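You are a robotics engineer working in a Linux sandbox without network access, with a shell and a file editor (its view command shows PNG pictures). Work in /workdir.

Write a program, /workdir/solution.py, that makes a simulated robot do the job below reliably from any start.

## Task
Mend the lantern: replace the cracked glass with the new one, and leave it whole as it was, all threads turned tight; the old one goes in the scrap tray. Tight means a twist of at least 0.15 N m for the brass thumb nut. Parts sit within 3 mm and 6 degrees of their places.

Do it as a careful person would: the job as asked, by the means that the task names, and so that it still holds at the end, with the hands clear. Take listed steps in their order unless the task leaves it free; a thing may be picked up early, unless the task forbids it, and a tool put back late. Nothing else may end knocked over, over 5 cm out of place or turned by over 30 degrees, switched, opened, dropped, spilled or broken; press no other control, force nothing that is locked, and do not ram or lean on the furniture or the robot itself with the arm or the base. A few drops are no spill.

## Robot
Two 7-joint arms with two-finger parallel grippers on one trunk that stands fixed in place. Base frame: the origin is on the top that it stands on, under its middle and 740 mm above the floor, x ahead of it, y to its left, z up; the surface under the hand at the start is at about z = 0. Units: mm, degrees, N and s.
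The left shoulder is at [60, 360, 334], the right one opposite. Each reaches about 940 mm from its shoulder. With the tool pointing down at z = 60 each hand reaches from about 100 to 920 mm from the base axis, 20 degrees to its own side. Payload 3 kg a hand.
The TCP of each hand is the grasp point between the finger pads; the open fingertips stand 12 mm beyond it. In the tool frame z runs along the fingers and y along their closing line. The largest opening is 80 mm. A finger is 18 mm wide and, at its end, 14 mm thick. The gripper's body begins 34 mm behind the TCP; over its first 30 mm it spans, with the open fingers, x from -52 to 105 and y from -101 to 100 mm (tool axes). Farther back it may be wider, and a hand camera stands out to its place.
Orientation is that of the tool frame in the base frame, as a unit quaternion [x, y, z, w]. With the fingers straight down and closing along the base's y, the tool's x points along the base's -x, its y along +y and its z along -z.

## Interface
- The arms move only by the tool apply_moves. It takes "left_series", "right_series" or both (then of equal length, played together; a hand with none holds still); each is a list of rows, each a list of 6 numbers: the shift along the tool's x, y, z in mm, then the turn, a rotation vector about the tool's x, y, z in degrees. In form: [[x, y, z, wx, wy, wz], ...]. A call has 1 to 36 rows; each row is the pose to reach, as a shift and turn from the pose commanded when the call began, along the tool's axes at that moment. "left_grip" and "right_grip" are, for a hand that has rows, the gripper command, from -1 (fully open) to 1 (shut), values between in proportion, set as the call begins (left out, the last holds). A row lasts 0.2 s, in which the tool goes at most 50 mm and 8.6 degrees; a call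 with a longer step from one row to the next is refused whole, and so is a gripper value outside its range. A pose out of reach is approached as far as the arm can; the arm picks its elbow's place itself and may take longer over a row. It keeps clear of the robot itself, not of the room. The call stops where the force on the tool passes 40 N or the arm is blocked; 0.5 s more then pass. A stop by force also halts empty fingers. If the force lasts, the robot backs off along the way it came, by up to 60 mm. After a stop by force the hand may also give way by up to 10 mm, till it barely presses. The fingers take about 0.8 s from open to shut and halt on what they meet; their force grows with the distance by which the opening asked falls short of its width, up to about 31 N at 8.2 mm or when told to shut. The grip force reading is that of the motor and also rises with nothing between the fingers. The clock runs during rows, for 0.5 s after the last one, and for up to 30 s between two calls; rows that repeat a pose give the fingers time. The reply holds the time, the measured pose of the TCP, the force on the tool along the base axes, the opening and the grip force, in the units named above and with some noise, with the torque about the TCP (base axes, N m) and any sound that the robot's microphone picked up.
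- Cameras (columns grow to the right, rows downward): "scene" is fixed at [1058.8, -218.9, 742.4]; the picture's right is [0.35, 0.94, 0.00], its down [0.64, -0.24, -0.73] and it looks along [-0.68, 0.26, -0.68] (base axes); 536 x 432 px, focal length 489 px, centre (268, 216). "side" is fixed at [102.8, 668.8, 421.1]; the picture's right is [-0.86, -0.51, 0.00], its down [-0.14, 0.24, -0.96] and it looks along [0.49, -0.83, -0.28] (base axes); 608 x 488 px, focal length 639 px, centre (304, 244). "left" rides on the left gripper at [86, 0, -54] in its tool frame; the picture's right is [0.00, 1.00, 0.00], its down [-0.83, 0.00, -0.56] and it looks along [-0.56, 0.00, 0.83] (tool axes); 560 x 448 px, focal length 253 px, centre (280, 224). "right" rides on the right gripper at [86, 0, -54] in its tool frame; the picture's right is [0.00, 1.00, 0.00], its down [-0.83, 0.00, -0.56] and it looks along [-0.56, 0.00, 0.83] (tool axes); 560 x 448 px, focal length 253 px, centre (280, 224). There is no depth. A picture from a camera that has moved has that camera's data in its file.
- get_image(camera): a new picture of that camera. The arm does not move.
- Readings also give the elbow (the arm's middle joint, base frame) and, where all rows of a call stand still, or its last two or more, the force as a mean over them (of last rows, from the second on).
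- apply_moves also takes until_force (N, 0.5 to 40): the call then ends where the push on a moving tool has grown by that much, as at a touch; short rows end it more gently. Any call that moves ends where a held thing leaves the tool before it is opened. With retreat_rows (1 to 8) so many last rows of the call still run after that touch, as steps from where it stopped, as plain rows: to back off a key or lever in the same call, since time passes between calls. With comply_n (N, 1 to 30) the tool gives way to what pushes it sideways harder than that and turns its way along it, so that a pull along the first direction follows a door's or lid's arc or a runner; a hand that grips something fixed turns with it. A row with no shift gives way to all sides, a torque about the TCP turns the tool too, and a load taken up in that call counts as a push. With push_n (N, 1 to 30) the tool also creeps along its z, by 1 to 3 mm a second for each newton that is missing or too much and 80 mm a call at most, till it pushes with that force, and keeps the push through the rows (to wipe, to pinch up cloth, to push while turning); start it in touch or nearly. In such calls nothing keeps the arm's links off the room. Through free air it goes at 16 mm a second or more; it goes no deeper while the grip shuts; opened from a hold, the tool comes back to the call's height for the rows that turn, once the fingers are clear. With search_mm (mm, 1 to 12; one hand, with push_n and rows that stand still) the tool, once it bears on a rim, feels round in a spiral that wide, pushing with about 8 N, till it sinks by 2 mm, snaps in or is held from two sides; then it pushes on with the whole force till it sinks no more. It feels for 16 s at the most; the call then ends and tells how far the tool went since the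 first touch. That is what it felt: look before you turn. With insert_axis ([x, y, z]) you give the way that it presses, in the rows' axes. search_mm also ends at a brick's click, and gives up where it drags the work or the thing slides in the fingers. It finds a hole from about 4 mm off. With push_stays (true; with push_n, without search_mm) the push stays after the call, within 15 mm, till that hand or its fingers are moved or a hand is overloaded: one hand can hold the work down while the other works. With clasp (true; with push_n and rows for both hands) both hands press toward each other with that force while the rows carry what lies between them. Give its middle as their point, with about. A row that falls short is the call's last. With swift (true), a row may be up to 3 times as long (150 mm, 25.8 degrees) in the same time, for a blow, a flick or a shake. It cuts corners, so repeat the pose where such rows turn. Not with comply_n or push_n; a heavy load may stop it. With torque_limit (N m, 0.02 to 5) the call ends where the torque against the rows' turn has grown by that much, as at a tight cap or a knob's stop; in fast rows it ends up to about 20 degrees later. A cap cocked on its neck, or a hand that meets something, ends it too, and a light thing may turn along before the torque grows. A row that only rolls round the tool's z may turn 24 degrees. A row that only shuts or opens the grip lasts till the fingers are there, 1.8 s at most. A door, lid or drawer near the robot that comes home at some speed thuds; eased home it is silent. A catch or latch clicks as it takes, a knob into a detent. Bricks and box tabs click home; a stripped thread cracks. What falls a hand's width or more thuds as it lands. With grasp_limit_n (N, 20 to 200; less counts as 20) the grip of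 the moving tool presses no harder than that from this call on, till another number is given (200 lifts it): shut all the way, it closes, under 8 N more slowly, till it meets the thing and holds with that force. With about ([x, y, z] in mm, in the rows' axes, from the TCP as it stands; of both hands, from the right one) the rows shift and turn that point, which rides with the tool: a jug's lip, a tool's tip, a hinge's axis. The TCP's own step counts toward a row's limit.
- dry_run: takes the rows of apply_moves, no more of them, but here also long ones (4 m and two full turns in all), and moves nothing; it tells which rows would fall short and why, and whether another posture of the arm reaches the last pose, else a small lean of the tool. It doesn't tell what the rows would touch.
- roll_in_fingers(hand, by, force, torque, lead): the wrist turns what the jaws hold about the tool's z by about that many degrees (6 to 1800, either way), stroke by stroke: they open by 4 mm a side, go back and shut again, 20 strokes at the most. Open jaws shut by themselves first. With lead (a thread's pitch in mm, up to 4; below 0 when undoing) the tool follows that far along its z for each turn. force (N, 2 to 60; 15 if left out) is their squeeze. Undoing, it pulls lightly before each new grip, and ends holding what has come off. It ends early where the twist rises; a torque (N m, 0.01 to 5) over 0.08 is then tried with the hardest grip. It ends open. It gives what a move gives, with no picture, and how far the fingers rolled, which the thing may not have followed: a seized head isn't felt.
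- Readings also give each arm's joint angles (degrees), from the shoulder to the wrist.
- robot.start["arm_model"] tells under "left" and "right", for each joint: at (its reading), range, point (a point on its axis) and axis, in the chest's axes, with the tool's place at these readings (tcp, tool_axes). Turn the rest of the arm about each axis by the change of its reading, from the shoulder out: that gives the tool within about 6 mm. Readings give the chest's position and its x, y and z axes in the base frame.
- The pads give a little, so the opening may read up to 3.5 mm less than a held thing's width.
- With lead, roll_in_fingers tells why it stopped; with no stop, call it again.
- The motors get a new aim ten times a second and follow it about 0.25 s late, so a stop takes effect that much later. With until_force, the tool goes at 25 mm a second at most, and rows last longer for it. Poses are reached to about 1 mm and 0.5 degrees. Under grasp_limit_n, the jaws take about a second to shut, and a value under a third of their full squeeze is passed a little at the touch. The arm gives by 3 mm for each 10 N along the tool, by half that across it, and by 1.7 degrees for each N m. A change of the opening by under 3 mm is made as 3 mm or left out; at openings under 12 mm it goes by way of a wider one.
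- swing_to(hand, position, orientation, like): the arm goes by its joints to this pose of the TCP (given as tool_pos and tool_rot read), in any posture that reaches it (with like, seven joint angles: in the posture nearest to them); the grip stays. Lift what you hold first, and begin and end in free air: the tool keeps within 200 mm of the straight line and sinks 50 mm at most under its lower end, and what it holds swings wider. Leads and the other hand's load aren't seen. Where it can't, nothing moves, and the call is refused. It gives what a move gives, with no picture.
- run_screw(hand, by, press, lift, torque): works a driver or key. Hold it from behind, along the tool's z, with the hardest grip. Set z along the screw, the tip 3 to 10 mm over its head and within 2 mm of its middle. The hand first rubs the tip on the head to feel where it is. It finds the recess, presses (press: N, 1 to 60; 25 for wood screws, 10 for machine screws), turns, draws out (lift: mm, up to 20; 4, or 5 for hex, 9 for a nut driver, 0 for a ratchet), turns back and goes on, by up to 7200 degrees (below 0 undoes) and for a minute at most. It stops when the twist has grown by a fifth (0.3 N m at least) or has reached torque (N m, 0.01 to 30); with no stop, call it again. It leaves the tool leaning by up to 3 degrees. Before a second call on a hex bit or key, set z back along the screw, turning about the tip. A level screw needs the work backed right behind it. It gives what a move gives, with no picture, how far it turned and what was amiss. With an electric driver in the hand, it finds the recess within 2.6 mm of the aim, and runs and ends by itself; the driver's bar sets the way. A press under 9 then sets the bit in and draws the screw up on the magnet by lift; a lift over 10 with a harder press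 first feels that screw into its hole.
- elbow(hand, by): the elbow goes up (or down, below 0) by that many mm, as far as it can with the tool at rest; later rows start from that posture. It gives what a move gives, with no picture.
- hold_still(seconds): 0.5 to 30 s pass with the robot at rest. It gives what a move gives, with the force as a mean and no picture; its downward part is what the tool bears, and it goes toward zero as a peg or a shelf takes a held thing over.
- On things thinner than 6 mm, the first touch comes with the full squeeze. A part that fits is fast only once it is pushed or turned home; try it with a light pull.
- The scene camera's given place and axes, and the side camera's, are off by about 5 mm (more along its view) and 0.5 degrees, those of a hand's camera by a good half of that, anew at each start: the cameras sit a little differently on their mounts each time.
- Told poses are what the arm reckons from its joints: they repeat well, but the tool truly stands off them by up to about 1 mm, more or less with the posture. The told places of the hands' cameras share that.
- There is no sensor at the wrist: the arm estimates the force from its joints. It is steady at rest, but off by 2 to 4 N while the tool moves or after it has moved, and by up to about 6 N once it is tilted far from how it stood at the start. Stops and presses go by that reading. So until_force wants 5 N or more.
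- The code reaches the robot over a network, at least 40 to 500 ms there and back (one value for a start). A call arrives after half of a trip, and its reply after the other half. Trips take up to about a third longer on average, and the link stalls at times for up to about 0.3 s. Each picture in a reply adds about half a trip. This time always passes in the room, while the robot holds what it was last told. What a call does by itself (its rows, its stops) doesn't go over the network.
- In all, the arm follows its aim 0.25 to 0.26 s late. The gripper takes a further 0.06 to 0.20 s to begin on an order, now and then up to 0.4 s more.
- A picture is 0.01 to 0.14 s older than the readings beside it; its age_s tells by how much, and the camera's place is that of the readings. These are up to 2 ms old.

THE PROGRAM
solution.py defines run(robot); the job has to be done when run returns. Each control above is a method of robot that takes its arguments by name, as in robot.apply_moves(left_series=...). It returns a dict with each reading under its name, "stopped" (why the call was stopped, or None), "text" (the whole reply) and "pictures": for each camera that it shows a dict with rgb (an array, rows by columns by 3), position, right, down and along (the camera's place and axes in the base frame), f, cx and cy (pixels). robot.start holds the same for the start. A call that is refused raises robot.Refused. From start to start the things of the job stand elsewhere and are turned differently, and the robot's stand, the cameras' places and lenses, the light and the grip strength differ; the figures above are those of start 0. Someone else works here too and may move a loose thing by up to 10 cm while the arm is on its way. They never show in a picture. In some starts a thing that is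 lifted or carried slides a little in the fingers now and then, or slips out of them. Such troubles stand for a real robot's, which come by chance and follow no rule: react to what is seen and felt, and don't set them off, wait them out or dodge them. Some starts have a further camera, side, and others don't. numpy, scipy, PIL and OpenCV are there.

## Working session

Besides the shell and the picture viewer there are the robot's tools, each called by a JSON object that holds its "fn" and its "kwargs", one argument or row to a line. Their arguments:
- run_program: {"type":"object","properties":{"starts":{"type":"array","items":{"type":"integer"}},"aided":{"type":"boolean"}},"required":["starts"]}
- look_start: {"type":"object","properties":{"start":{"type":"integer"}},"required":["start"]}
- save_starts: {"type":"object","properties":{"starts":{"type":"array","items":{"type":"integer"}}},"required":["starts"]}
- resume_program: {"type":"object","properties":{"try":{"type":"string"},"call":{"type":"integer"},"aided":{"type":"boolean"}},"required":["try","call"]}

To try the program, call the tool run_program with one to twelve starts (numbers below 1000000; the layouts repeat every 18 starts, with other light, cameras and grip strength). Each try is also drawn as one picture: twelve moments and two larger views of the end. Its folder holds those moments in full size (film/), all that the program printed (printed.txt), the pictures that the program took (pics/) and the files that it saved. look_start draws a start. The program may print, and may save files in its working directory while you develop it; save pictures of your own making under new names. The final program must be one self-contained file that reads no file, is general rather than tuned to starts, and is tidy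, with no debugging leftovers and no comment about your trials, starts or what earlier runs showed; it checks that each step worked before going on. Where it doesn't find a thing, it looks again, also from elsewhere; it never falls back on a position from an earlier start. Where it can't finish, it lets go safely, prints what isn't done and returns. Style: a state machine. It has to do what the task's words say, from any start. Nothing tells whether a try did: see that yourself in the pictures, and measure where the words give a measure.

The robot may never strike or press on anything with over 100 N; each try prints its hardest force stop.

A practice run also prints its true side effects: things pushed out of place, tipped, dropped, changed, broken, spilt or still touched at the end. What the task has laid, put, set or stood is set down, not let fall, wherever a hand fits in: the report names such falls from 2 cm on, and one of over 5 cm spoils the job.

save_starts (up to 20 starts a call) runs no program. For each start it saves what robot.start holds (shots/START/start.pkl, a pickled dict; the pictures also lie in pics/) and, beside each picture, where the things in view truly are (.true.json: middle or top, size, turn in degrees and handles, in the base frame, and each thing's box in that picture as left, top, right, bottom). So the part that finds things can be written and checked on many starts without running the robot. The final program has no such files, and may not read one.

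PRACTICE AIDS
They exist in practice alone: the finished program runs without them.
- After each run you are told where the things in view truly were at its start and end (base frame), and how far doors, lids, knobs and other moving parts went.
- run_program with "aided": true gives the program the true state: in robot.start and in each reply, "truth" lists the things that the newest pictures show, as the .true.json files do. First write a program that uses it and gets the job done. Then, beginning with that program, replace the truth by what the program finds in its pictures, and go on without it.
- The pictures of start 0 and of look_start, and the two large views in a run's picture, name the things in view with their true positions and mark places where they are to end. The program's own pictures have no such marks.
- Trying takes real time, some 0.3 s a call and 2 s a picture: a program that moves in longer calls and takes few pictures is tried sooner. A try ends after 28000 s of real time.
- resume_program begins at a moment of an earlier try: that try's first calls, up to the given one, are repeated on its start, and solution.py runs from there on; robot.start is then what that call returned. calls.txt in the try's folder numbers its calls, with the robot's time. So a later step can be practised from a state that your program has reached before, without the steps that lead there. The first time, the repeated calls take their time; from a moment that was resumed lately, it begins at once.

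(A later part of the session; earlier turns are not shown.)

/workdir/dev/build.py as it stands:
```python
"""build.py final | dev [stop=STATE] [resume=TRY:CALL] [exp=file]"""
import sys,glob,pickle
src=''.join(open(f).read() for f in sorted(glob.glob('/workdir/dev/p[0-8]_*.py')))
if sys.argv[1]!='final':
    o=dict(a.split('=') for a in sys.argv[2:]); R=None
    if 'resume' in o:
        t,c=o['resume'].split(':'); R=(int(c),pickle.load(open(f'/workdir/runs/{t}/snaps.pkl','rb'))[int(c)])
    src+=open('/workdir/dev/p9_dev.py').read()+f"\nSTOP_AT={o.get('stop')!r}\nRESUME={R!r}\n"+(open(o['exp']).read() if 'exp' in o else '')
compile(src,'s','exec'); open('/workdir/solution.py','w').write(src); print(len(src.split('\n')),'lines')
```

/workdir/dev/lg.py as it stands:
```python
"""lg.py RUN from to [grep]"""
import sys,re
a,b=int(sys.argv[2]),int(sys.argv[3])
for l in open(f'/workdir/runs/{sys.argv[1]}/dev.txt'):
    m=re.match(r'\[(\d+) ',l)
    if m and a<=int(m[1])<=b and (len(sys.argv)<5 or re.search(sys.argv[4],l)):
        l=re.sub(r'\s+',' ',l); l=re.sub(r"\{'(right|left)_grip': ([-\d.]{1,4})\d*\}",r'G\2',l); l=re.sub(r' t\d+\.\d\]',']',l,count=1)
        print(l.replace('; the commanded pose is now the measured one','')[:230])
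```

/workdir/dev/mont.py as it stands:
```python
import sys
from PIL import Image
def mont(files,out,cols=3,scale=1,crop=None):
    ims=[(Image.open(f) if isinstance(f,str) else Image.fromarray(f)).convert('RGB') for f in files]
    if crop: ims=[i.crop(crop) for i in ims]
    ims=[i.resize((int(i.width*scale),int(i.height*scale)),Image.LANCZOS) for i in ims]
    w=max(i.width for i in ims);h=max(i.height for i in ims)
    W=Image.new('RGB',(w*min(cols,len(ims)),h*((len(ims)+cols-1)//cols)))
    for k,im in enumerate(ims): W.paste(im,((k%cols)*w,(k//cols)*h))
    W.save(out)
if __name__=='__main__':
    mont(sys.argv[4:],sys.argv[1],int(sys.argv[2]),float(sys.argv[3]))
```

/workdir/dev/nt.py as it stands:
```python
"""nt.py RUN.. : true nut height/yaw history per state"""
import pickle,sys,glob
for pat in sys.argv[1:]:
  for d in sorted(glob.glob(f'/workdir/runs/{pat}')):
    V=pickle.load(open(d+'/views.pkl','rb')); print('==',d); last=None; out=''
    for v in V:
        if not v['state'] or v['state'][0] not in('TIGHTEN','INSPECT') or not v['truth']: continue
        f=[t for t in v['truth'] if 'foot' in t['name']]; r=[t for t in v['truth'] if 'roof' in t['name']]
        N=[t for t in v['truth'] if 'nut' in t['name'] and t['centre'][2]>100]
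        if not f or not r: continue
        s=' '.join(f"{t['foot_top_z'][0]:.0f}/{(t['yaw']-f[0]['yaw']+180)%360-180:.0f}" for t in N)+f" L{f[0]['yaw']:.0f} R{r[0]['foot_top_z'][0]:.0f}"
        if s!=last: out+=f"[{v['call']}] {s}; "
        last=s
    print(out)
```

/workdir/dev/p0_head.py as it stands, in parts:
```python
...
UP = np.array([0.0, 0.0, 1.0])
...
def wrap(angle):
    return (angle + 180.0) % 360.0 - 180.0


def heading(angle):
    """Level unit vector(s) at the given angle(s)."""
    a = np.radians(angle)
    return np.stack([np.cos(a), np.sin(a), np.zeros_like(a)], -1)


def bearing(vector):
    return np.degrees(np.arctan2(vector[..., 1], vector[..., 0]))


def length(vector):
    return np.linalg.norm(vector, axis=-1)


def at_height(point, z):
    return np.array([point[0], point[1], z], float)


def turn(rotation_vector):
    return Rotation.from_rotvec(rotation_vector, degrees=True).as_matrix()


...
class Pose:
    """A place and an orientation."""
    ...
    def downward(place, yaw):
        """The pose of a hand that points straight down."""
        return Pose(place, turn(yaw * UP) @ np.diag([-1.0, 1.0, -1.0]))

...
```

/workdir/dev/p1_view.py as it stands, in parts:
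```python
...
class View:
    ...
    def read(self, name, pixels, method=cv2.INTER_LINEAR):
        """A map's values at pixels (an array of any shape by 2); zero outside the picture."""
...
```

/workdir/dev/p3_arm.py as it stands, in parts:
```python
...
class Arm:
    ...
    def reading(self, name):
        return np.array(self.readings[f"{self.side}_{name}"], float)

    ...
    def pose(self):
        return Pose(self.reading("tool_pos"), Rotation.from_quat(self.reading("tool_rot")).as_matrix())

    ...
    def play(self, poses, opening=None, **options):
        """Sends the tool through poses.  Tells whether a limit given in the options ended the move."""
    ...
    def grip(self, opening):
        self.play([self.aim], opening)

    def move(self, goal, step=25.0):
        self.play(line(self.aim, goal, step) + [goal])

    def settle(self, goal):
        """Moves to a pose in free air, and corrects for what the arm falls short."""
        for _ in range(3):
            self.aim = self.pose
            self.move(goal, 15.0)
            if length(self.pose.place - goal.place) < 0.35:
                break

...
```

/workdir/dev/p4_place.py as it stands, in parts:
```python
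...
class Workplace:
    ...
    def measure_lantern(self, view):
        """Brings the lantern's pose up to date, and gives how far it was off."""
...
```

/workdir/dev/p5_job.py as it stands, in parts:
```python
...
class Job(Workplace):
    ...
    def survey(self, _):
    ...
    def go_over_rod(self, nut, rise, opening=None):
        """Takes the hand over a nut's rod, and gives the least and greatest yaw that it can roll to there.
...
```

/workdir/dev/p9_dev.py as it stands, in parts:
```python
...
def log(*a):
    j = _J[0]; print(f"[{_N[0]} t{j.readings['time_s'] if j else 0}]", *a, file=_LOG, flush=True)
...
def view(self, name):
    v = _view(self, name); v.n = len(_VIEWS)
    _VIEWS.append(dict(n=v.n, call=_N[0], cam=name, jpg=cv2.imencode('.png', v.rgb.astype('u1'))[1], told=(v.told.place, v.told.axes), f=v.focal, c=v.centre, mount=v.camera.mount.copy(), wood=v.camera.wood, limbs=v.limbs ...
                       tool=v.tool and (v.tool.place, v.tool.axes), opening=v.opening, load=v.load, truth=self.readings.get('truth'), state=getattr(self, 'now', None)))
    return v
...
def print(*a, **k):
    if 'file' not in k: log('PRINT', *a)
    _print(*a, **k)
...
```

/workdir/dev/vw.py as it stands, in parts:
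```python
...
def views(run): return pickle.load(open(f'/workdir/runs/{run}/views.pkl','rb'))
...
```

View /workdir/v/a.png

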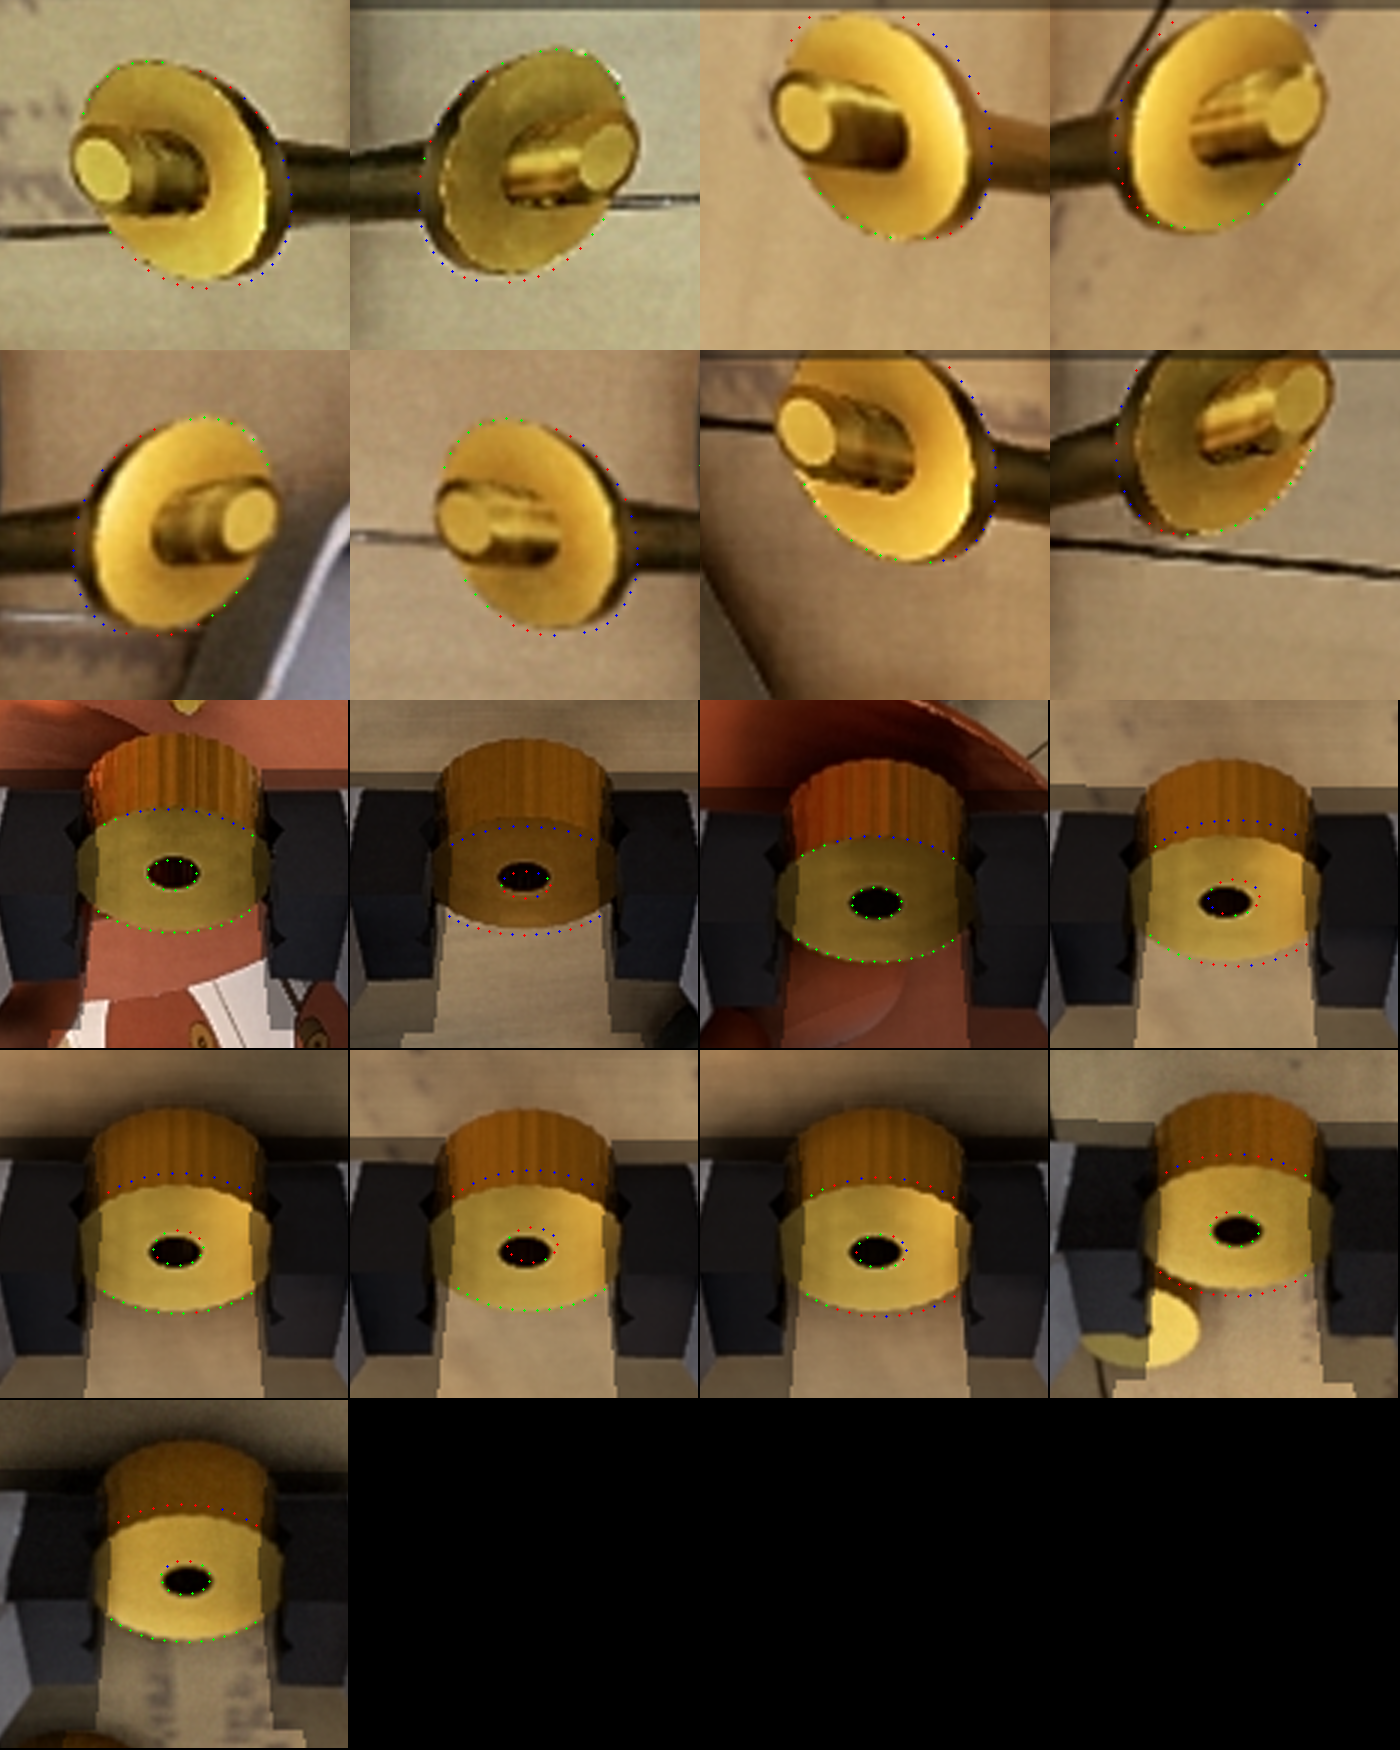

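```bash
cd /workdir && python3 dev/lg.py 017_start5 380 392; echo; python3 dev/lg.py 017_start13 313 371 | grep -v dry | head -60; echo; python3 dev/lg.py 017_start1 434 465 'left the|fit NUT|STATE'
```

```text
[380] r 2 [313.2 67.9 131.5] y-31.1 tilt0.3 F[0.4, 0.8, -2.0] Tz0.02 w80.0 g0.0 
[381] r 8 {'until_force': 7.0} [313.2 68.2 96.6] y-31.0 tilt0.3 F[1.7, 1.0, -0.5] Tz0.1 w80.0 g0.0 
[382] fit GLASS [64] [313.6 67.8 0. ] y0.0 t0.0 d[ 0.1 -0.3 0. ] s0.78 ok glass [314.0, 68.0, 55.0] y97.0 t0 | ked glass [505.0, -188.0, 59.0] y43.0 t0 
[383] r 2 [313.2 68.2 96.8] y-31.0 tilt0.3 F[1.8, 1.2, -0.6] Tz0.1 w80.0 g0.0 
[384] r 2 [314. 67.3 97. ] y-31.0 tilt0.3 F[1.1, 1.3, -0.4] Tz0.08 w80.0 g0.1 
[385] r 2 [313.4 68.3 96.9] y-30.5 tilt0.5 F[1.4, 0.8, -0.4] Tz0.16 w80.0 g0.1 
[386] r 1 G1.0 [313.4 68.1 96.8] y-30.6 tilt0.4 F[1.0, 1.0, -0.8] Tz0.16 w54.8 g30.2 
[387] r 4 {'until_force': 12.0} [313.3 67.8 113.5] y-30.6 tilt0.4 F[0.4, 1.2, -2.5] Tz-0.03 w54.8 g29.9 
[388] fit GLASS [65] [313.5 68. 16.7] y-30.6 t0.2 d[-0. 0.4 -0. ] s0.75 ok glass [314.0, 68.0, 71.0] y97.0 t0 | ked glass [505.0, -188.0, 59.0] y43.0 t0 
[388] STATE SEAT_GLASS new glass dry 15 real 1047 
[390] r 33 [418.1 38.6 179.9] y-247.6 tilt0.4 F[1.2, -0.1, -0.5] Tz0.1 w0.0 g0.0 stopped in row 24 (right hand): the held thing left the tool 
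[390] PRINT SEAT_GLASS: the new glass left the fingers 
[391] r 1 G0.75 [418.1 38.7 179.9] y-247.6 tilt0.4 F[1.6, -0.1, -0.4] Tz0.15 w10.0 g0.0 
[392] r 3 {'until_force': 15.0} [418.3 38.8 189.8] y-247.6 tilt0.4 F[1.4, -0.7, -2.0] Tz0.09 w10.0 g0.1 
[392] STATE SEARCH new glass dry 16 real 1058 

[313] r 2 [ 458.9 -107.1 215.7] y45.4 tilt0.1 F[0.6, -0.3, 0.3] Tz0.09 w60.4 g0.1 
[314] r 10 {'until_force': 7.0} [ 458.7 -107.2 166.1] y45.4 tilt0.4 F[0.0, -1.0, 1.3] Tz0.05 w60.4 g0.1 
[315] fit LANTERN [54] [ 459.2 -106.9 0. ] y-223.3 t0.0 d[ 0.2 -0.3 0. ] s0.61 ok tern foot [459.0, -107.0, 71.0] y137.0 t0 
[316] r 2 [ 459. -106.7 165.9] y45.4 tilt0.1 F[0.3, -2.6, 0.1] Tz-0.16 w60.4 g0.1 
[317] r 1 G1.0 [ 459.1 -106.9 166. ] y45.4 tilt0.1 F[0.6, -2.7, 0.2] Tz-0.14 w27.4 g43.1 
[318] r 6 {'until_force': 12.0} [ 459.6 -106.9 191.7] y45.4 tilt0.1 F[0.1, 0.5, -2.4] Tz0.06 w27.4 g42.2 
[319] fit ROOF [55] [ 458.6 -107.4 154. ] y-223.2 t0.2 d[-1. -0.4 0.3] s0.97 ok tern roof [459.0, -108.0, 187.0] y137.0 t0 
[321] r 24 [468.3 -55.5 196.7] y50.2 tilt0.4 F[-0.3, -0.8, 1.1] Tz0.02 w0.0 g32.1 stopped in row 5 (right hand): the held thing left the tool 
[321] PRINT PUT_ASIDE: the roof left the fingers 
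[322] r 1 G0.75 [468.2 -55.6 196.8] y50.1 tilt0.3 F[-0.4, -0.9, 1.2] Tz0.02 w9.9 g0.0 
[323] r 3 {'until_force': 15.0} [468.1 -56. 206.3] y50.1 tilt0.3 F[0.2, -0.1, 0.0] Tz0.06 w9.9 g0.1 
[325] r 14 G-1.0 [ 372.1 -127.3 449.7] y36.8 tilt0.3 F[1.2, 0.5, -0.6] Tz0.02 w79.9 g0.1 
[328] r 14 G-1.0 [380.6 27.2 449.7] y-43.2 tilt0.3 F[-0.3, -0.7, 0.3] Tz0.09 w79.9 g0.2 
[331] r 24 G-1.0 [ 521.9 -162.1 450.1] y-243.3 tilt0.3 F[-0.4, 1.2, 0.6] Tz-0.03 w79.9 g0.0 
[332] fit LANTERN [56, 57, 58] [564. -14.1 0. ] y0.0 t0.0 d[ 1.7 -0.6 0. ] s0.21 BAD tern foot [459.0, -107.0, 71.0] y137.0 t0 
[332] best_fit 8 of 24 
[332] fit ROOF [56, 57, 58] [558.7 -17. 0. ] y64.8 t0.0 d[-5.3 -2.8 0. ] s0.16 BAD tern roof [556.0, -13.0, 26.0] y129.0 t138 
[334] r 16 G-1.0 [ 459.3 -107.6 189.8] y-201.2 tilt0.2 F[0.1, -0.2, 1.1] Tz0.09 w79.9 g0.1 
[335] fit LANTERN [59] [ 458.7 -106.8 0. ] y-223.9 t0.0 d[-0.5 0.1 0. ] s0.62 ok tern foot [459.0, -107.0, 71.0] y137.0 t0 
[336] r 4 [ 459. -106.2 150.2] y-201.2 tilt0.2 F[0.5, -0.1, 1.1] Tz0.04 w79.9 g0.0 
[337] r 2 [ 458.7 -106.7 150.3] y-201.2 tilt0.3 F[1.1, -1.4, 0.6] Tz0.09 w79.9 g0.1 
[338] r 8 {'until_force': 7.0} [ 458.6 -106.7 114.6] y-201.2 tilt0.3 F[-0.1, -0.3, 0.2] Tz0.02 w79.9 g0.0 
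[339] fit LANTERN [60] [ 458.6 -106.9 0. ] y-223.1 t0.0 d[-0.1 -0.1 0. ] s0.54 ok tern foot [459.0, -107.0, 71.0] y137.0 t0 
[340] r 2 [ 458.1 -107. 115. ] y-201.2 tilt0.4 F[1.1, 1.2, -0.3] Tz0.02 w79.9 g0.0 
[341] r 2 [ 458.3 -106.8 115.1] y-201.7 tilt0.3 F[0.6, 0.1, 0.1] Tz0.04 w79.9 g0.0 
[342] r 1 G1.0 [ 458.3 -106.8 115.1] y-201.7 tilt0.3 F[0.6, 0.3, 0.2] Tz0.05 w55.1 g43.0 
[343] r 14 {'until_force': 12.0} [ 458.6 -106.9 184. ] y-201.7 tilt0.3 F[0.6, -0.3, -0.7] Tz-0.03 w29.7 g0.2 stopped in row 14 (right hand): the held thing left the tool 
[343] PRINT PICK_UP: the cracked glass left the fingers 
[344] r 1 G0.00 [ 458.6 -107. 183.8] y-201.7 tilt0.3 F[0.4, -0.7, -1.2] Tz0.06 w39.9 g0.0 
[345] r 3 {'until_force': 15.0} [ 458.4 -107.1 194.2] y-201.7 tilt0.3 F[0.3, -0.1, -1.9] Tz-0.15 w39.9 g0.1 
[347] r 26 G-1.0 [ 357.1 -171.2 449.5] y32.5 tilt0.2 F[0.4, -0.7, 0.0] Tz-0.08 w79.9 g0.2 
[350] r 14 G-1.0 [377.8 -18. 449.9] y-47.6 tilt0.2 F[-1.5, -1.0, 0.0] Tz-0.05 w79.9 g0.0 
[353] r 24 G-1.0 [ 504.4 -218. 449.4] y-247.8 tilt0.3 F[0.1, -0.3, 0.2] Tz0.0 w79.9 g0.0 
[356] r 13 G-1.0 [ 523.3 -313.9 171.9] y-264.4 tilt0.2 F[-0.4, -0.3, -0.8] Tz-0.08 w79.9 g0.0 
[357] fit GLASS [64] [ 521.7 -311. 0. ] y0.0 t0.0 d[-1.9 2.9 0. ] s0.06 BAD glass [343.0, 17.0, 55.0] y-150.0 t0 | ked glass [459.0, -106.0, 73.0] y134.0 t0 
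[357] fit GLASS [64] [ 533.9 -336.9 0. ] y0.0 t0.0 d[-0.7 -1. 0. ] s0.09 BAD glass [343.0, 17.0, 55.0] y-150.0 t0 | ked glass [459.0, -106.0, 73.0] y134.0 t0 
[357] fit GLASS [64] [ 473. -195. 0.] y0.0 t0.0 d[4.4 2.9 0. ] s0.19 BAD glass [343.0, 17.0, 55.0] y-150.0 t0 | ked glass [459.0, -106.0, 73.0] y134.0 t0 
[357] PRINT PICK_UP: the cracked glass is not where it was 
[358] r 3 {'until_force': 15.0} [ 523.5 -313.8 182. ] y-264.4 tilt0.2 F[0.4, 0.3, -0.2] Tz-0.15 w79.9 g0.1 
[360] r 22 G-1.0 [ 404.5 -326.8 449.7] y5.6 tilt0.5 F[-1.3, 1.0, 0.5] Tz0.13 w79.9 g0.1 
[363] r 14 G-1.0 [ 491.4 -199.3 450.2] y-74.2 tilt0.2 F[-1.2, -0.2, -0.1] Tz-0.06 w79.9 g0.1 
[366] r 24 G-1.0 [ 514.7 -434.1 449.9] y85.5 tilt0.3 F[0.3, 1.1, 0.5] Tz0.07 w79.9 g0.1 
[367] PRINT PICK_UP: the right arm finds no way 
[368] r 3 {'until_force': 15.0} [ 514.7 -434.1 459.9] y85.5 tilt0.3 F[0.2, 0.9, 0.1] Tz0.04 w79.9 g0.1 
[368] PRINT PICK_UP: the right arm finds no way 
[369] r 3 {'until_force': 15.0} [ 514.2 -434.1 469.3] y85.5 tilt0.3 F[-0.3, 0.3, -1.0] Tz0.09 w79.9 g0.0 
[369] PRINT PICK_UP: the right arm finds no way 
[370] r 3 {'until_force': 15.0} [ 514.3 -434. 479.1] y85.5 tilt0.3 F[-0.2, -0.2, 0.1] Tz-0.16 w79.9 g0.0 
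[370] PRINT PICK_UP: the right arm finds no way 
[371] r 3 {'until_force': 15.0} [ 514.2 -434.5 489.7] y85.5 tilt0.3 F[0.9, -0.4, -0.4] Tz0.0 w79.9 g0.2 
[371] PRINT Not done. 

[436] fit NUT [81] [591.4 90.7 15.9] y70.5 t0.1 d[ 0.6 -0.2 -0.3] s1.00 ok thumb nut [629.0, 43.0, 6.0] y177.0 t0 | thumb nut [591.0, 90.0, 22.0] y-176.0 t0 
[436] STATE SET_NUT nut dry 28 real 1052 
[438] r 36 [590.4 90.7 105.3] y70.5 tilt0.3 F[1.2, 2.5, -1.8] Tz0.26 w0.0 g20.0 stopped in row 4 (right hand): the held thing left the tool 
[438] PRINT SET_NUT: the nut left the fingers 
[440] STATE SEARCH nut dry 29 real 1057 
[449] STATE PICK_UP nut dry 32 real 1072 
[452] fit NUT [85] [592.4 92.5 0. ] y0.0 t0.0 d[0.7 1.3 0. ] s1.00 ok thumb nut [629.0, 43.0, 6.0] y177.0 t0 | thumb nut [592.0, 92.0, 6.0] y-179.0 t0 
[455] fit NUT [86] [592.2 92.5 0. ] y0.0 t0.0 d[-0.1 0. 0. ] s1.00 ok thumb nut [629.0, 43.0, 6.0] y177.0 t0 | thumb nut [592.0, 92.0, 6.0] y-179.0 t0 
[459] fit NUT [87] [592.9 92.5 16. ] y70.0 t0.5 d[ 0.7 -0.2 0. ] s1.00 ok thumb nut [629.0, 43.0, 6.0] y177.0 t0 | thumb nut [592.0, 92.0, 22.0] y-179.0 t0 
[459] STATE SET_NUT nut dry 33 real 1088 
[461] r 36 [591.9 92.1 104.8] y70.0 tilt0.1 F[0.6, 1.8, 0.2] Tz0.3 w0.0 g21.7 stopped in row 4 (right hand): the held thing left the tool 
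[461] PRINT SET_NUT: the nut left the fingers 
[463] STATE SEARCH nut dry 34 real 1092 
```

```bash
cd /workdir && python3 - <<'E'
exec(open('dev/vw.py').read())
ims=[]
for run,a,b in (('017_start5',392,402),('017_start13',323,333)):
    for d in views(run):
        if a<=d['call']<=b:
            ims.append(cv2.imdecode(d['jpg'],1)); print(run,d['call'],[(t['name'],t['centre'],t['tilt'],t['foot_top_z']) for t in d['truth'] if 'roof' in t['name'] or t['name']=='glass'])
mont(ims[:6],'v/a.png',3)
E
```

```text
017_start5 395 [('glass', [479.0, 117.0, 31.0], 90, [-3.0, 65.0]), ('lantern roof', [436.0, 142.0, 33.0], 0, [0.0, 65.0])]
017_start5 398 [('glass', [479.0, 117.0, 31.0], 90, [-3.0, 65.0]), ('lantern roof', [436.0, 142.0, 33.0], 0, [0.0, 65.0])]
017_start5 401 [('glass', [479.0, 117.0, 31.0], 90, [-3.0, 65.0]), ('lantern roof', [436.0, 142.0, 33.0], 0, [0.0, 65.0])]
017_start13 326 [('glass', [343.0, 17.0, 55.0], 0, [0.0, 110.0]), ('lantern roof', [556.0, -13.0, 26.0], 138, [-54.0, 107.0])]
017_start13 329 [('glass', [343.0, 17.0, 55.0], 0, [0.0, 110.0]), ('lantern roof', [556.0, -13.0, 26.0], 138, [-54.0, 107.0])]
017_start13 332 [('glass', [343.0, 17.0, 55.0], 0, [0.0, 110.0]), ('lantern roof', [556.0, -13.0, 26.0], 138, [-54.0, 107.0])]
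```

View /workdir/v/a.png

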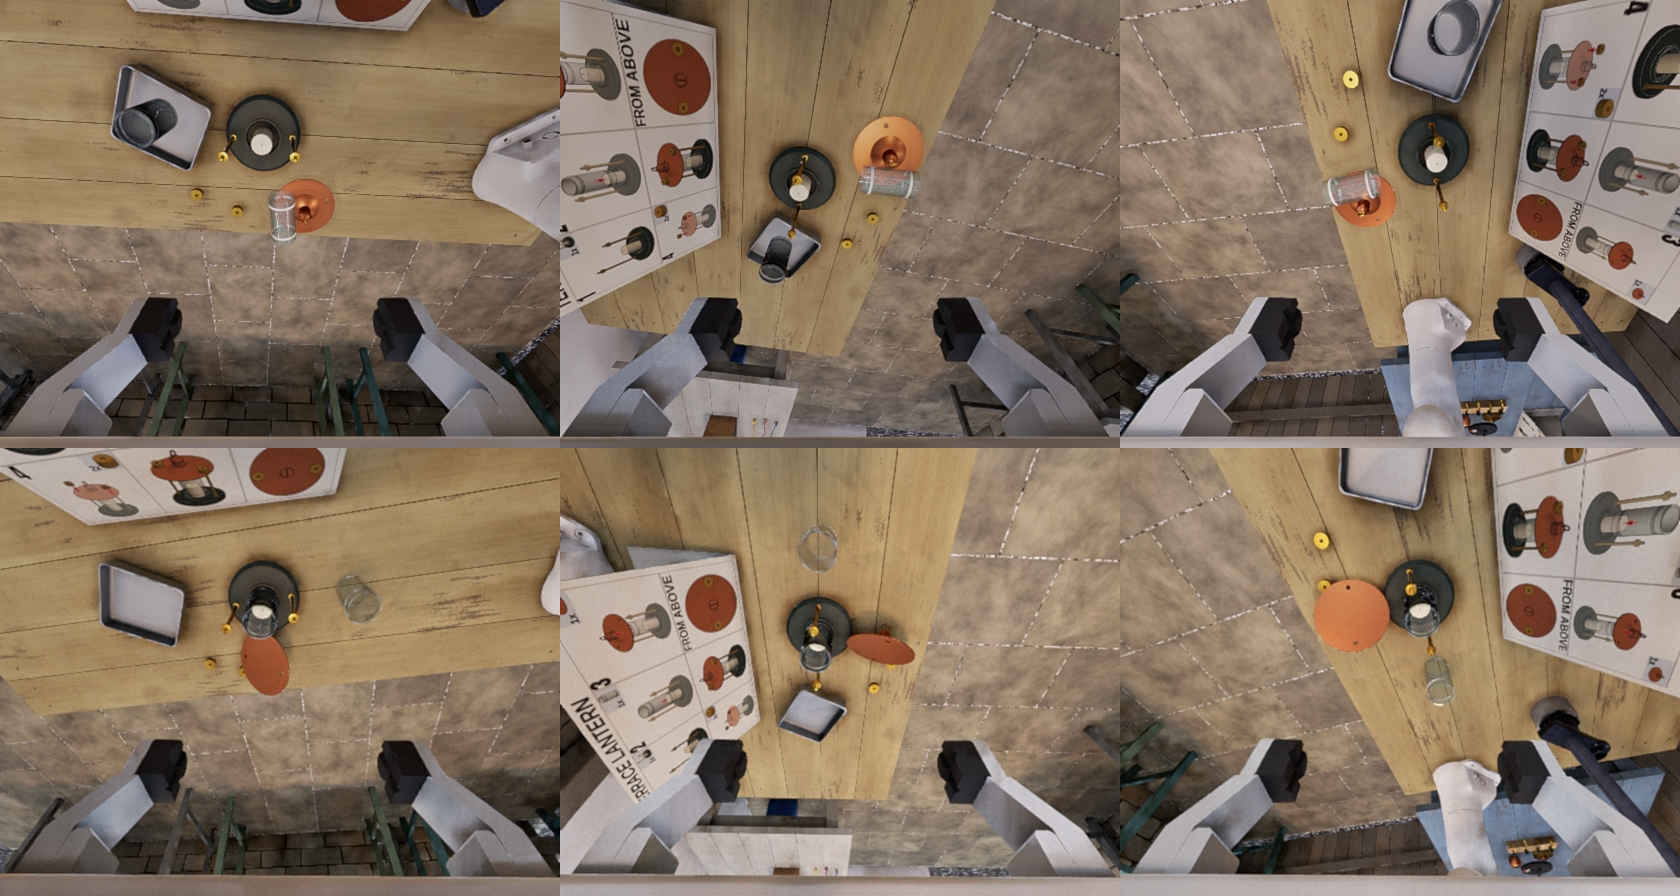

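```bash
cd /workdir
cat dev/x2.py; cat dev/ed.py; ls runs/017_start2/film; python3 - <<'E'
from PIL import Image
import glob
f=sorted(glob.glob('/workdir/runs/017_start2/film/*'))
print([(x.split('/')[-1],Image.open(x).size) for x in f])
E
```

```text
def yaws(j):
    r=j.robot.get_image(camera='right'); t=r['truth']
    f=[x for x in t if 'foot' in x['name']]; n=[x for x in t if 'nut' in x['name'] and x['centre'][2]>100]
    return f[0]['yaw'],wrap(n[0]['yaw']-f[0]['yaw'])
def roll(arm,by,step,**o):
    n=max(int(round(abs(by)/step)),1); a=arm.aim; y0=arm.pose.yaw
    st=arm.play([a*Pose(np.zeros(3),turn(-by*(k+1)/n*UP)) for k in range(n)],**o)
    return st,round(wrap(arm.pose.yaw-y0),1),float(arm.reading('wrist_torque')[2]),arm.opening
def experiment(j):
    arm=j.main; nut=j.part_due()
    begin,end=j.reach_round(nut,False)
    def place(swing):
        arm.grip(32.0); j.measure_lantern(j.view('right'))
        mid=float(bearing(j.lantern.place-j.lantern(nut.seat)))
        arm.settle(Pose.downward(j.lantern(nut.seat)+15*UP,mid+swing)); arm.grip(0.0)
    for loose,(lim,step) in zip((4,8,12,23,4,6,8,12),((0.2,4),(0.3,4),(0.25,2),(0.25,8),(0.15,4),(0.2,2),(0.35,2),(0.2,8))):
        place(-25); a=yaws(j); r=roll(arm,46,loose); log('X loosen',loose,a,r,yaws(j))
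        for k in range(3):
            place(30); r=roll(arm,-64,step,torque_limit=lim); log('X   tighten',lim,step,r,yaws(j))
            if k and r[0]: break
        rel=yaws(j)[1]; place(0)
        for k in range(3):
            if abs(rel)>1: roll(arm,-rel,2); rel=yaws(j)[1]
    arm.grip(32)
def sub(p,a,b):
    p='/workdir/dev/'+{'0':'p0_head','1':'p1_view','2':'p2_find','3':'p3_arm','4':'p4_place','5':'p5_job','9':'p9_dev'}[p]+'.py'
    s=open(p).read(); assert s.count(a)==1,(p,a,s.count(a)); open(p,'w').write(s.replace(a,b))
def func(p,name,new):
    """replace a def (method or function) by new text"""
    import re
    p='/workdir/dev/'+{'0':'p0_head','1':'p1_view','2':'p2_find','3':'p3_arm','4':'p4_place','5':'p5_job','9':'p9_dev'}[p]+'.py'
    L=open(p).read().split('\n'); I=[i for i,l in enumerate(L) if re.match(r'\s*def '+name+r'\(',l)]; assert len(I)==1,(name,I)
    i=I[0]; ind=len(L[i])-len(L[i].lstrip()); k=i+1
    while k<len(L) and (not L[k].strip() or len(L[k])-len(L[k].lstrip())>ind): k+=1
    while not L[k-1].strip(): k-=1
    if new.strip(): L[i:k]=new.strip('\n').split('\n')
    else: L[i:k+1]=[]
    open(p,'w').write('\n'.join(L))
00_0s.png
01_45s.png
02_81s.png
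03_130s.png
04_203s.png
05_289s.png
06_447s.png
07_583s.png
08_717s.png
09_885s.png
10_1036s.png
11_1227s.png
[('00_0s.png', (640, 400)), ('01_45s.png', (640, 400)), ('02_81s.png', (640, 400)), ('03_130s.png', (640, 400)), ('04_203s.png', (640, 400)), ('05_289s.png', (640, 400)), ('06_447s.png', (640, 400)), ('07_583s.png', (640, 400)), ('08_717s.png', (640, 400)), ('09_885s.png', (640, 400)), ('10_1036s.png', (640, 400)), ('11_1227s.png', (640, 400))]
```

View /workdir/runs/017_start2/film.png

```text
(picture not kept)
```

```bash
cd /workdir && cat > dev/x3.py <<'E'
def yaws(j,nut):
    r=j.robot.get_image(camera='right'); t=r['truth']
    f=[x for x in t if 'foot' in x['name']]; n=min([x for x in t if 'nut' in x['name']],key=lambda x:length(np.array(x['centre'])-j.main.pose.place))
    return f[0]['yaw'],wrap(n['yaw']-f[0]['yaw'])
def hp(place,yaw,lean): return Pose.downward(place,yaw)*Pose(np.zeros(3),turn((0,lean,0)))
def roll(arm,by,step,**o):
    n=max(int(round(abs(by)/step)),1); a=arm.aim; y0=arm.pose.yaw
    st=arm.play([Pose(a.place,turn(by*(k+1)/n*UP)@a.axes) for k in range(n)],**o)
    return st,round(wrap(arm.pose.yaw-y0),1),float(arm.reading('wrist_torque')[2]),arm.opening
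def experiment(j):
    j.survey(None); arm=j.main; nut=j.nuts[1]
    low,high=j.go_over_rod(nut,65.0,38.0); j.measure_lantern(j.view('right'))
    def mid(): return float(bearing(j.lantern.place-j.lantern(nut.seat)))
    def rod(z): return at_height(j.lantern(nut.seat),z)
    log('X camera z',hp(rod(146),0,7)([86,0,-54])[2],hp(rod(146),0,0)([86,0,-54])[2])
    LEAN=7 if hp(rod(146),0,7)([86,0,-54])[2]<hp(rod(146),0,0)([86,0,-54])[2] else -7
    if j.lantern.place[0]<400:
      for z,swing,lean in ((152,0,0),(150,0,0),(148,0,0),(146,0,0),(146,20,0),(146,35,0),(146,-20,0),(146,-35,0),(146,0,LEAN),(146,20,LEAN),(146,-20,LEAN),(146,35,LEAN),(146,-35,LEAN),(151,35,0),(151,-35,0),(151,20,0),(151,-20,0)):
        m=mid(); arm.settle(hp(rod(165),m+swing,lean)); j.measure_lantern(j.view('right')); a=j.lantern; p=rod(z)
        arm.settle(hp(p-3*heading(m),m+swing,lean)); arm.move(hp(p+5*heading(m),m+swing,lean),1.5); got=(arm.pose.place-p)@heading(m)
        arm.move(hp(p,m+swing,lean),3); arm.settle(hp(rod(165),m+swing,lean)); j.measure_lantern(j.view('right'))
        log('X push',z,swing,lean,'went',round(got,1),'moved',round((j.lantern.place-a.place)@heading(m),1),round(length(j.lantern.place-a.place),1),'turn',round(j.lantern.yaw-a.yaw,1))
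    else:
      def place(swing,z,lean):
        arm.grip(32.0); arm.move(hp(arm.aim.place,mid()+swing,lean)); j.measure_lantern(j.view('right'))
        arm.settle(hp(rod(z),mid()+swing,lean)); arm.grip(0.0)
      arm.settle(hp(rod(165),mid(),0))
      for z,lean in ((146,LEAN),(150,0),(151,0),(152,0),(153,0),(146,LEAN),(148,LEAN/2),(146,LEAN)):
        p0=j.lantern.place
        place(-25,z,lean); a=yaws(j,nut); r=roll(arm,46,4); log('X loosen',z,lean,a,r,yaws(j,nut))
        for k in range(3):
            place(30,z,lean); r=roll(arm,-60,8,torque_limit=0.25); b=yaws(j,nut)
            r2=roll(arm,-10,2.5) if r[0] else None; c=yaws(j,nut); arm.grip(32.0)
            log('X   tighten',r,b,r2,c,'after',float(arm.reading('wrist_torque')[2]),yaws(j,nut),(j.lantern.place-p0).round(1))
            if r[0] and r2[2]-float(arm.reading('wrist_torque')[2])>0.2: break
    arm.grip(32)
E
python3 dev/build.py dev exp=dev/x3.py
```

```text
1716 lines
```

{"fn": "run_program", "kwargs": {
  "starts": [0,5,1,2,4],
  "aided": true
}}

```text
start 0: the program ran to its end; ended at 243 s after 223 calls; force stops 0; side effects: none; picture: runs/018_start0/film.png
truly, at the start (base frame, mm): glass middle [233.0, 79.0, 55.0], turned 7.0 degrees; lantern roof middle [389.0, -35.0, 161.0], turned 135.0 degrees; brass thumb nut middle [428.0, -74.0, 137.0], turned 135.0 degrees; brass thumb nut middle [350.0, 3.0, 137.0], turned 135.0 degrees; cracked glass middle [389.0, -35.0, 73.0], turned 135.0 degrees; lantern scrap top [620.0, -150.0, 4.0], turned 154.0 degrees; leaflet middle [225.0, -255.0, 133.0], turned 126.0 degrees; scrap tray middle [620.0, -150.0, 18.0], turned 154.0 degrees; lantern foot middle [389.0, -35.0, 71.0], turned 135.0 degrees
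truly, at the end (base frame, mm): glass middle [233.0, 79.0, 55.0], turned 7.0 degrees; lantern roof middle [388.0, -35.0, 161.0], turned 135.0 degrees; brass thumb nut middle [427.0, -74.0, 137.0], turned 135.0 degrees; brass thumb nut middle [349.0, 4.0, 137.0], turned 135.0 degrees; cracked glass middle [388.0, -35.0, 73.0], turned 135.0 degrees; lantern scrap top [620.0, -150.0, 4.0], turned 154.0 degrees; lantern foot middle [388.0, -35.0, 71.0], turned 135.0 degrees; scrap tray middle [620.0, -150.0, 18.0], turned 154.0 degrees; leaflet middle [225.0, -255.0, 133.0], turned 126.0 degrees

start 5: the program ran to its end; ended at 311 s after 233 calls; force stops 0; side effects: none; picture: runs/018_start5/film.png
truly, at the start (base frame, mm): glass middle [314.0, 68.0, 55.0], turned 97.0 degrees; lantern roof middle [389.0, -35.0, 161.0], turned 135.0 degrees; brass thumb nut middle [428.0, -74.0, 137.0], turned 135.0 degrees; brass thumb nut middle [350.0, 3.0, 137.0], turned 135.0 degrees; cracked glass middle [389.0, -35.0, 73.0], turned 135.0 degrees; lantern scrap top [508.0, -179.0, 4.0], turned 110.0 degrees; scrap tray middle [508.0, -179.0, 18.0], turned 110.0 degrees; leaflet middle [193.0, -219.0, 133.0], turned 135.0 degrees; lantern foot middle [389.0, -35.0, 71.0], turned 135.0 degrees
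truly, at the end (base frame, mm): glass middle [314.0, 68.0, 55.0], turned 97.0 degrees; lantern roof middle [388.0, -34.0, 161.0], turned 135.0 degrees; brass thumb nut middle [427.0, -73.0, 137.0], turned 135.0 degrees; brass thumb nut middle [349.0, 4.0, 137.0], turned 135.0 degrees; cracked glass middle [388.0, -34.0, 73.0], turned 135.0 degrees; lantern scrap top [508.0, -179.0, 4.0], turned 110.0 degrees; lantern foot middle [388.0, -34.0, 71.0], turned 135.0 degrees; scrap tray middle [508.0, -179.0, 18.0], turned 110.0 degrees; leaflet middle [193.0, -219.0, 133.0], turned 135.0 degrees

start 1: the program ran to its end; ended at 237 s after 209 calls; force stops 0; side effects: none; picture: runs/018_start1/film.png
truly, at the start (base frame, mm): glass middle [400.0, 156.0, 55.0], turned -89.0 degrees; lantern roof middle [460.0, -35.0, 161.0], turned 135.0 degrees; brass thumb nut middle [499.0, -74.0, 137.0], turned 135.0 degrees; brass thumb nut middle [421.0, 4.0, 137.0], turned 135.0 degrees; cracked glass middle [460.0, -35.0, 73.0], turned 135.0 degrees; lantern scrap top [539.0, -205.0, 4.0], turned 38.0 degrees; scrap tray middle [539.0, -205.0, 18.0], turned 38.0 degrees
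truly, at the end (base frame, mm): glass middle [400.0, 156.0, 55.0], turned -89.0 degrees; lantern roof middle [462.0, -36.0, 161.0], turned 136.0 degrees; brass thumb nut middle [501.0, -74.0, 137.0], turned 127.0 degrees; brass thumb nut middle [422.0, 2.0, 137.0], turned 136.0 degrees; cracked glass middle [462.0, -36.0, 73.0], turned 136.0 degrees; lantern scrap top [539.0, -205.0, 4.0], turned 38.0 degrees; lantern foot middle [462.0, -36.0, 71.0], turned 136.0 degrees; scrap tray middle [539.0, -205.0, 18.0], turned 38.0 degrees; leaflet middle [218.0, -174.0, 133.0], turned 136.0 degrees

start 2: the program ran to its end; ended at 212 s after 220 calls; force stops 0; side effects: none; picture: runs/018_start2/film.png
truly, at the start (base frame, mm): glass middle [354.0, 132.0, 55.0], turned 0.0 degrees; lantern roof middle [460.0, -35.0, 161.0], turned 135.0 degrees; brass thumb nut middle [498.0, -74.0, 137.0], turned 135.0 degrees; brass thumb nut middle [421.0, 3.0, 137.0], turned 135.0 degrees; cracked glass middle [460.0, -35.0, 73.0], turned 135.0 degrees; lantern scrap top [639.0, -162.0, 4.0], turned 156.0 degrees; scrap tray middle [639.0, -162.0, 18.0], turned 156.0 degrees; lantern foot middle [460.0, -35.0, 71.0], turned 135.0 degrees
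truly, at the end (base frame, mm): glass middle [354.0, 132.0, 55.0], turned 0.0 degrees; lantern roof middle [463.0, -35.0, 161.0], turned 139.0 degrees; brass thumb nut middle [504.0, -71.0, 137.0], turned 130.0 degrees; brass thumb nut middle [422.0, 2.0, 137.0], turned 139.0 degrees; cracked glass middle [463.0, -34.0, 73.0], turned 139.0 degrees; lantern scrap top [639.0, -162.0, 4.0], turned 156.0 degrees; lantern foot middle [463.0, -35.0, 71.0], turned 139.0 degrees; scrap tray middle [639.0, -162.0, 18.0], turned 156.0 degrees; leaflet middle [250.0, -149.0, 133.0], turned 143.0 degrees

start 4: the program ran to its end; ended at 206 s after 211 calls; force stops 0; side effects: none; picture: runs/018_start4/film.png
truly, at the start (base frame, mm): glass middle [306.0, 70.0, 55.0], turned 52.0 degrees; lantern roof middle [495.0, -71.0, 161.0], turned 135.0 degrees; brass thumb nut middle [534.0, -110.0, 137.0], turned 135.0 degrees; brass thumb nut middle [456.0, -32.0, 137.0], turned 135.0 degrees; cracked glass middle [495.0, -71.0, 73.0], turned 135.0 degrees; lantern scrap top [680.0, -188.0, 4.0], turned 132.0 degrees; leaflet middle [330.0, -237.0, 133.0], turned 128.0 degrees; scrap tray middle [680.0, -188.0, 18.0], turned 132.0 degrees; lantern foot middle [495.0, -71.0, 71.0], turned 135.0 degrees
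truly, at the end (base frame, mm): glass middle [306.0, 70.0, 55.0], turned 52.0 degrees; lantern roof middle [494.0, -73.0, 161.0], turned 130.0 degrees; brass thumb nut middle [529.0, -115.0, 137.0], turned 119.0 degrees; brass thumb nut middle [459.0, -30.0, 137.0], turned 130.0 degrees; cracked glass middle [494.0, -73.0, 73.0], turned 129.0 degrees; lantern scrap top [680.0, -188.0, 4.0], turned 132.0 degrees; lantern foot middle [494.0, -73.0, 71.0], turned 130.0 degrees; scrap tray middle [680.0, -188.0, 18.0], turned 132.0 degrees; leaflet middle [330.0, -237.0, 133.0], turned 128.0 degrees
```

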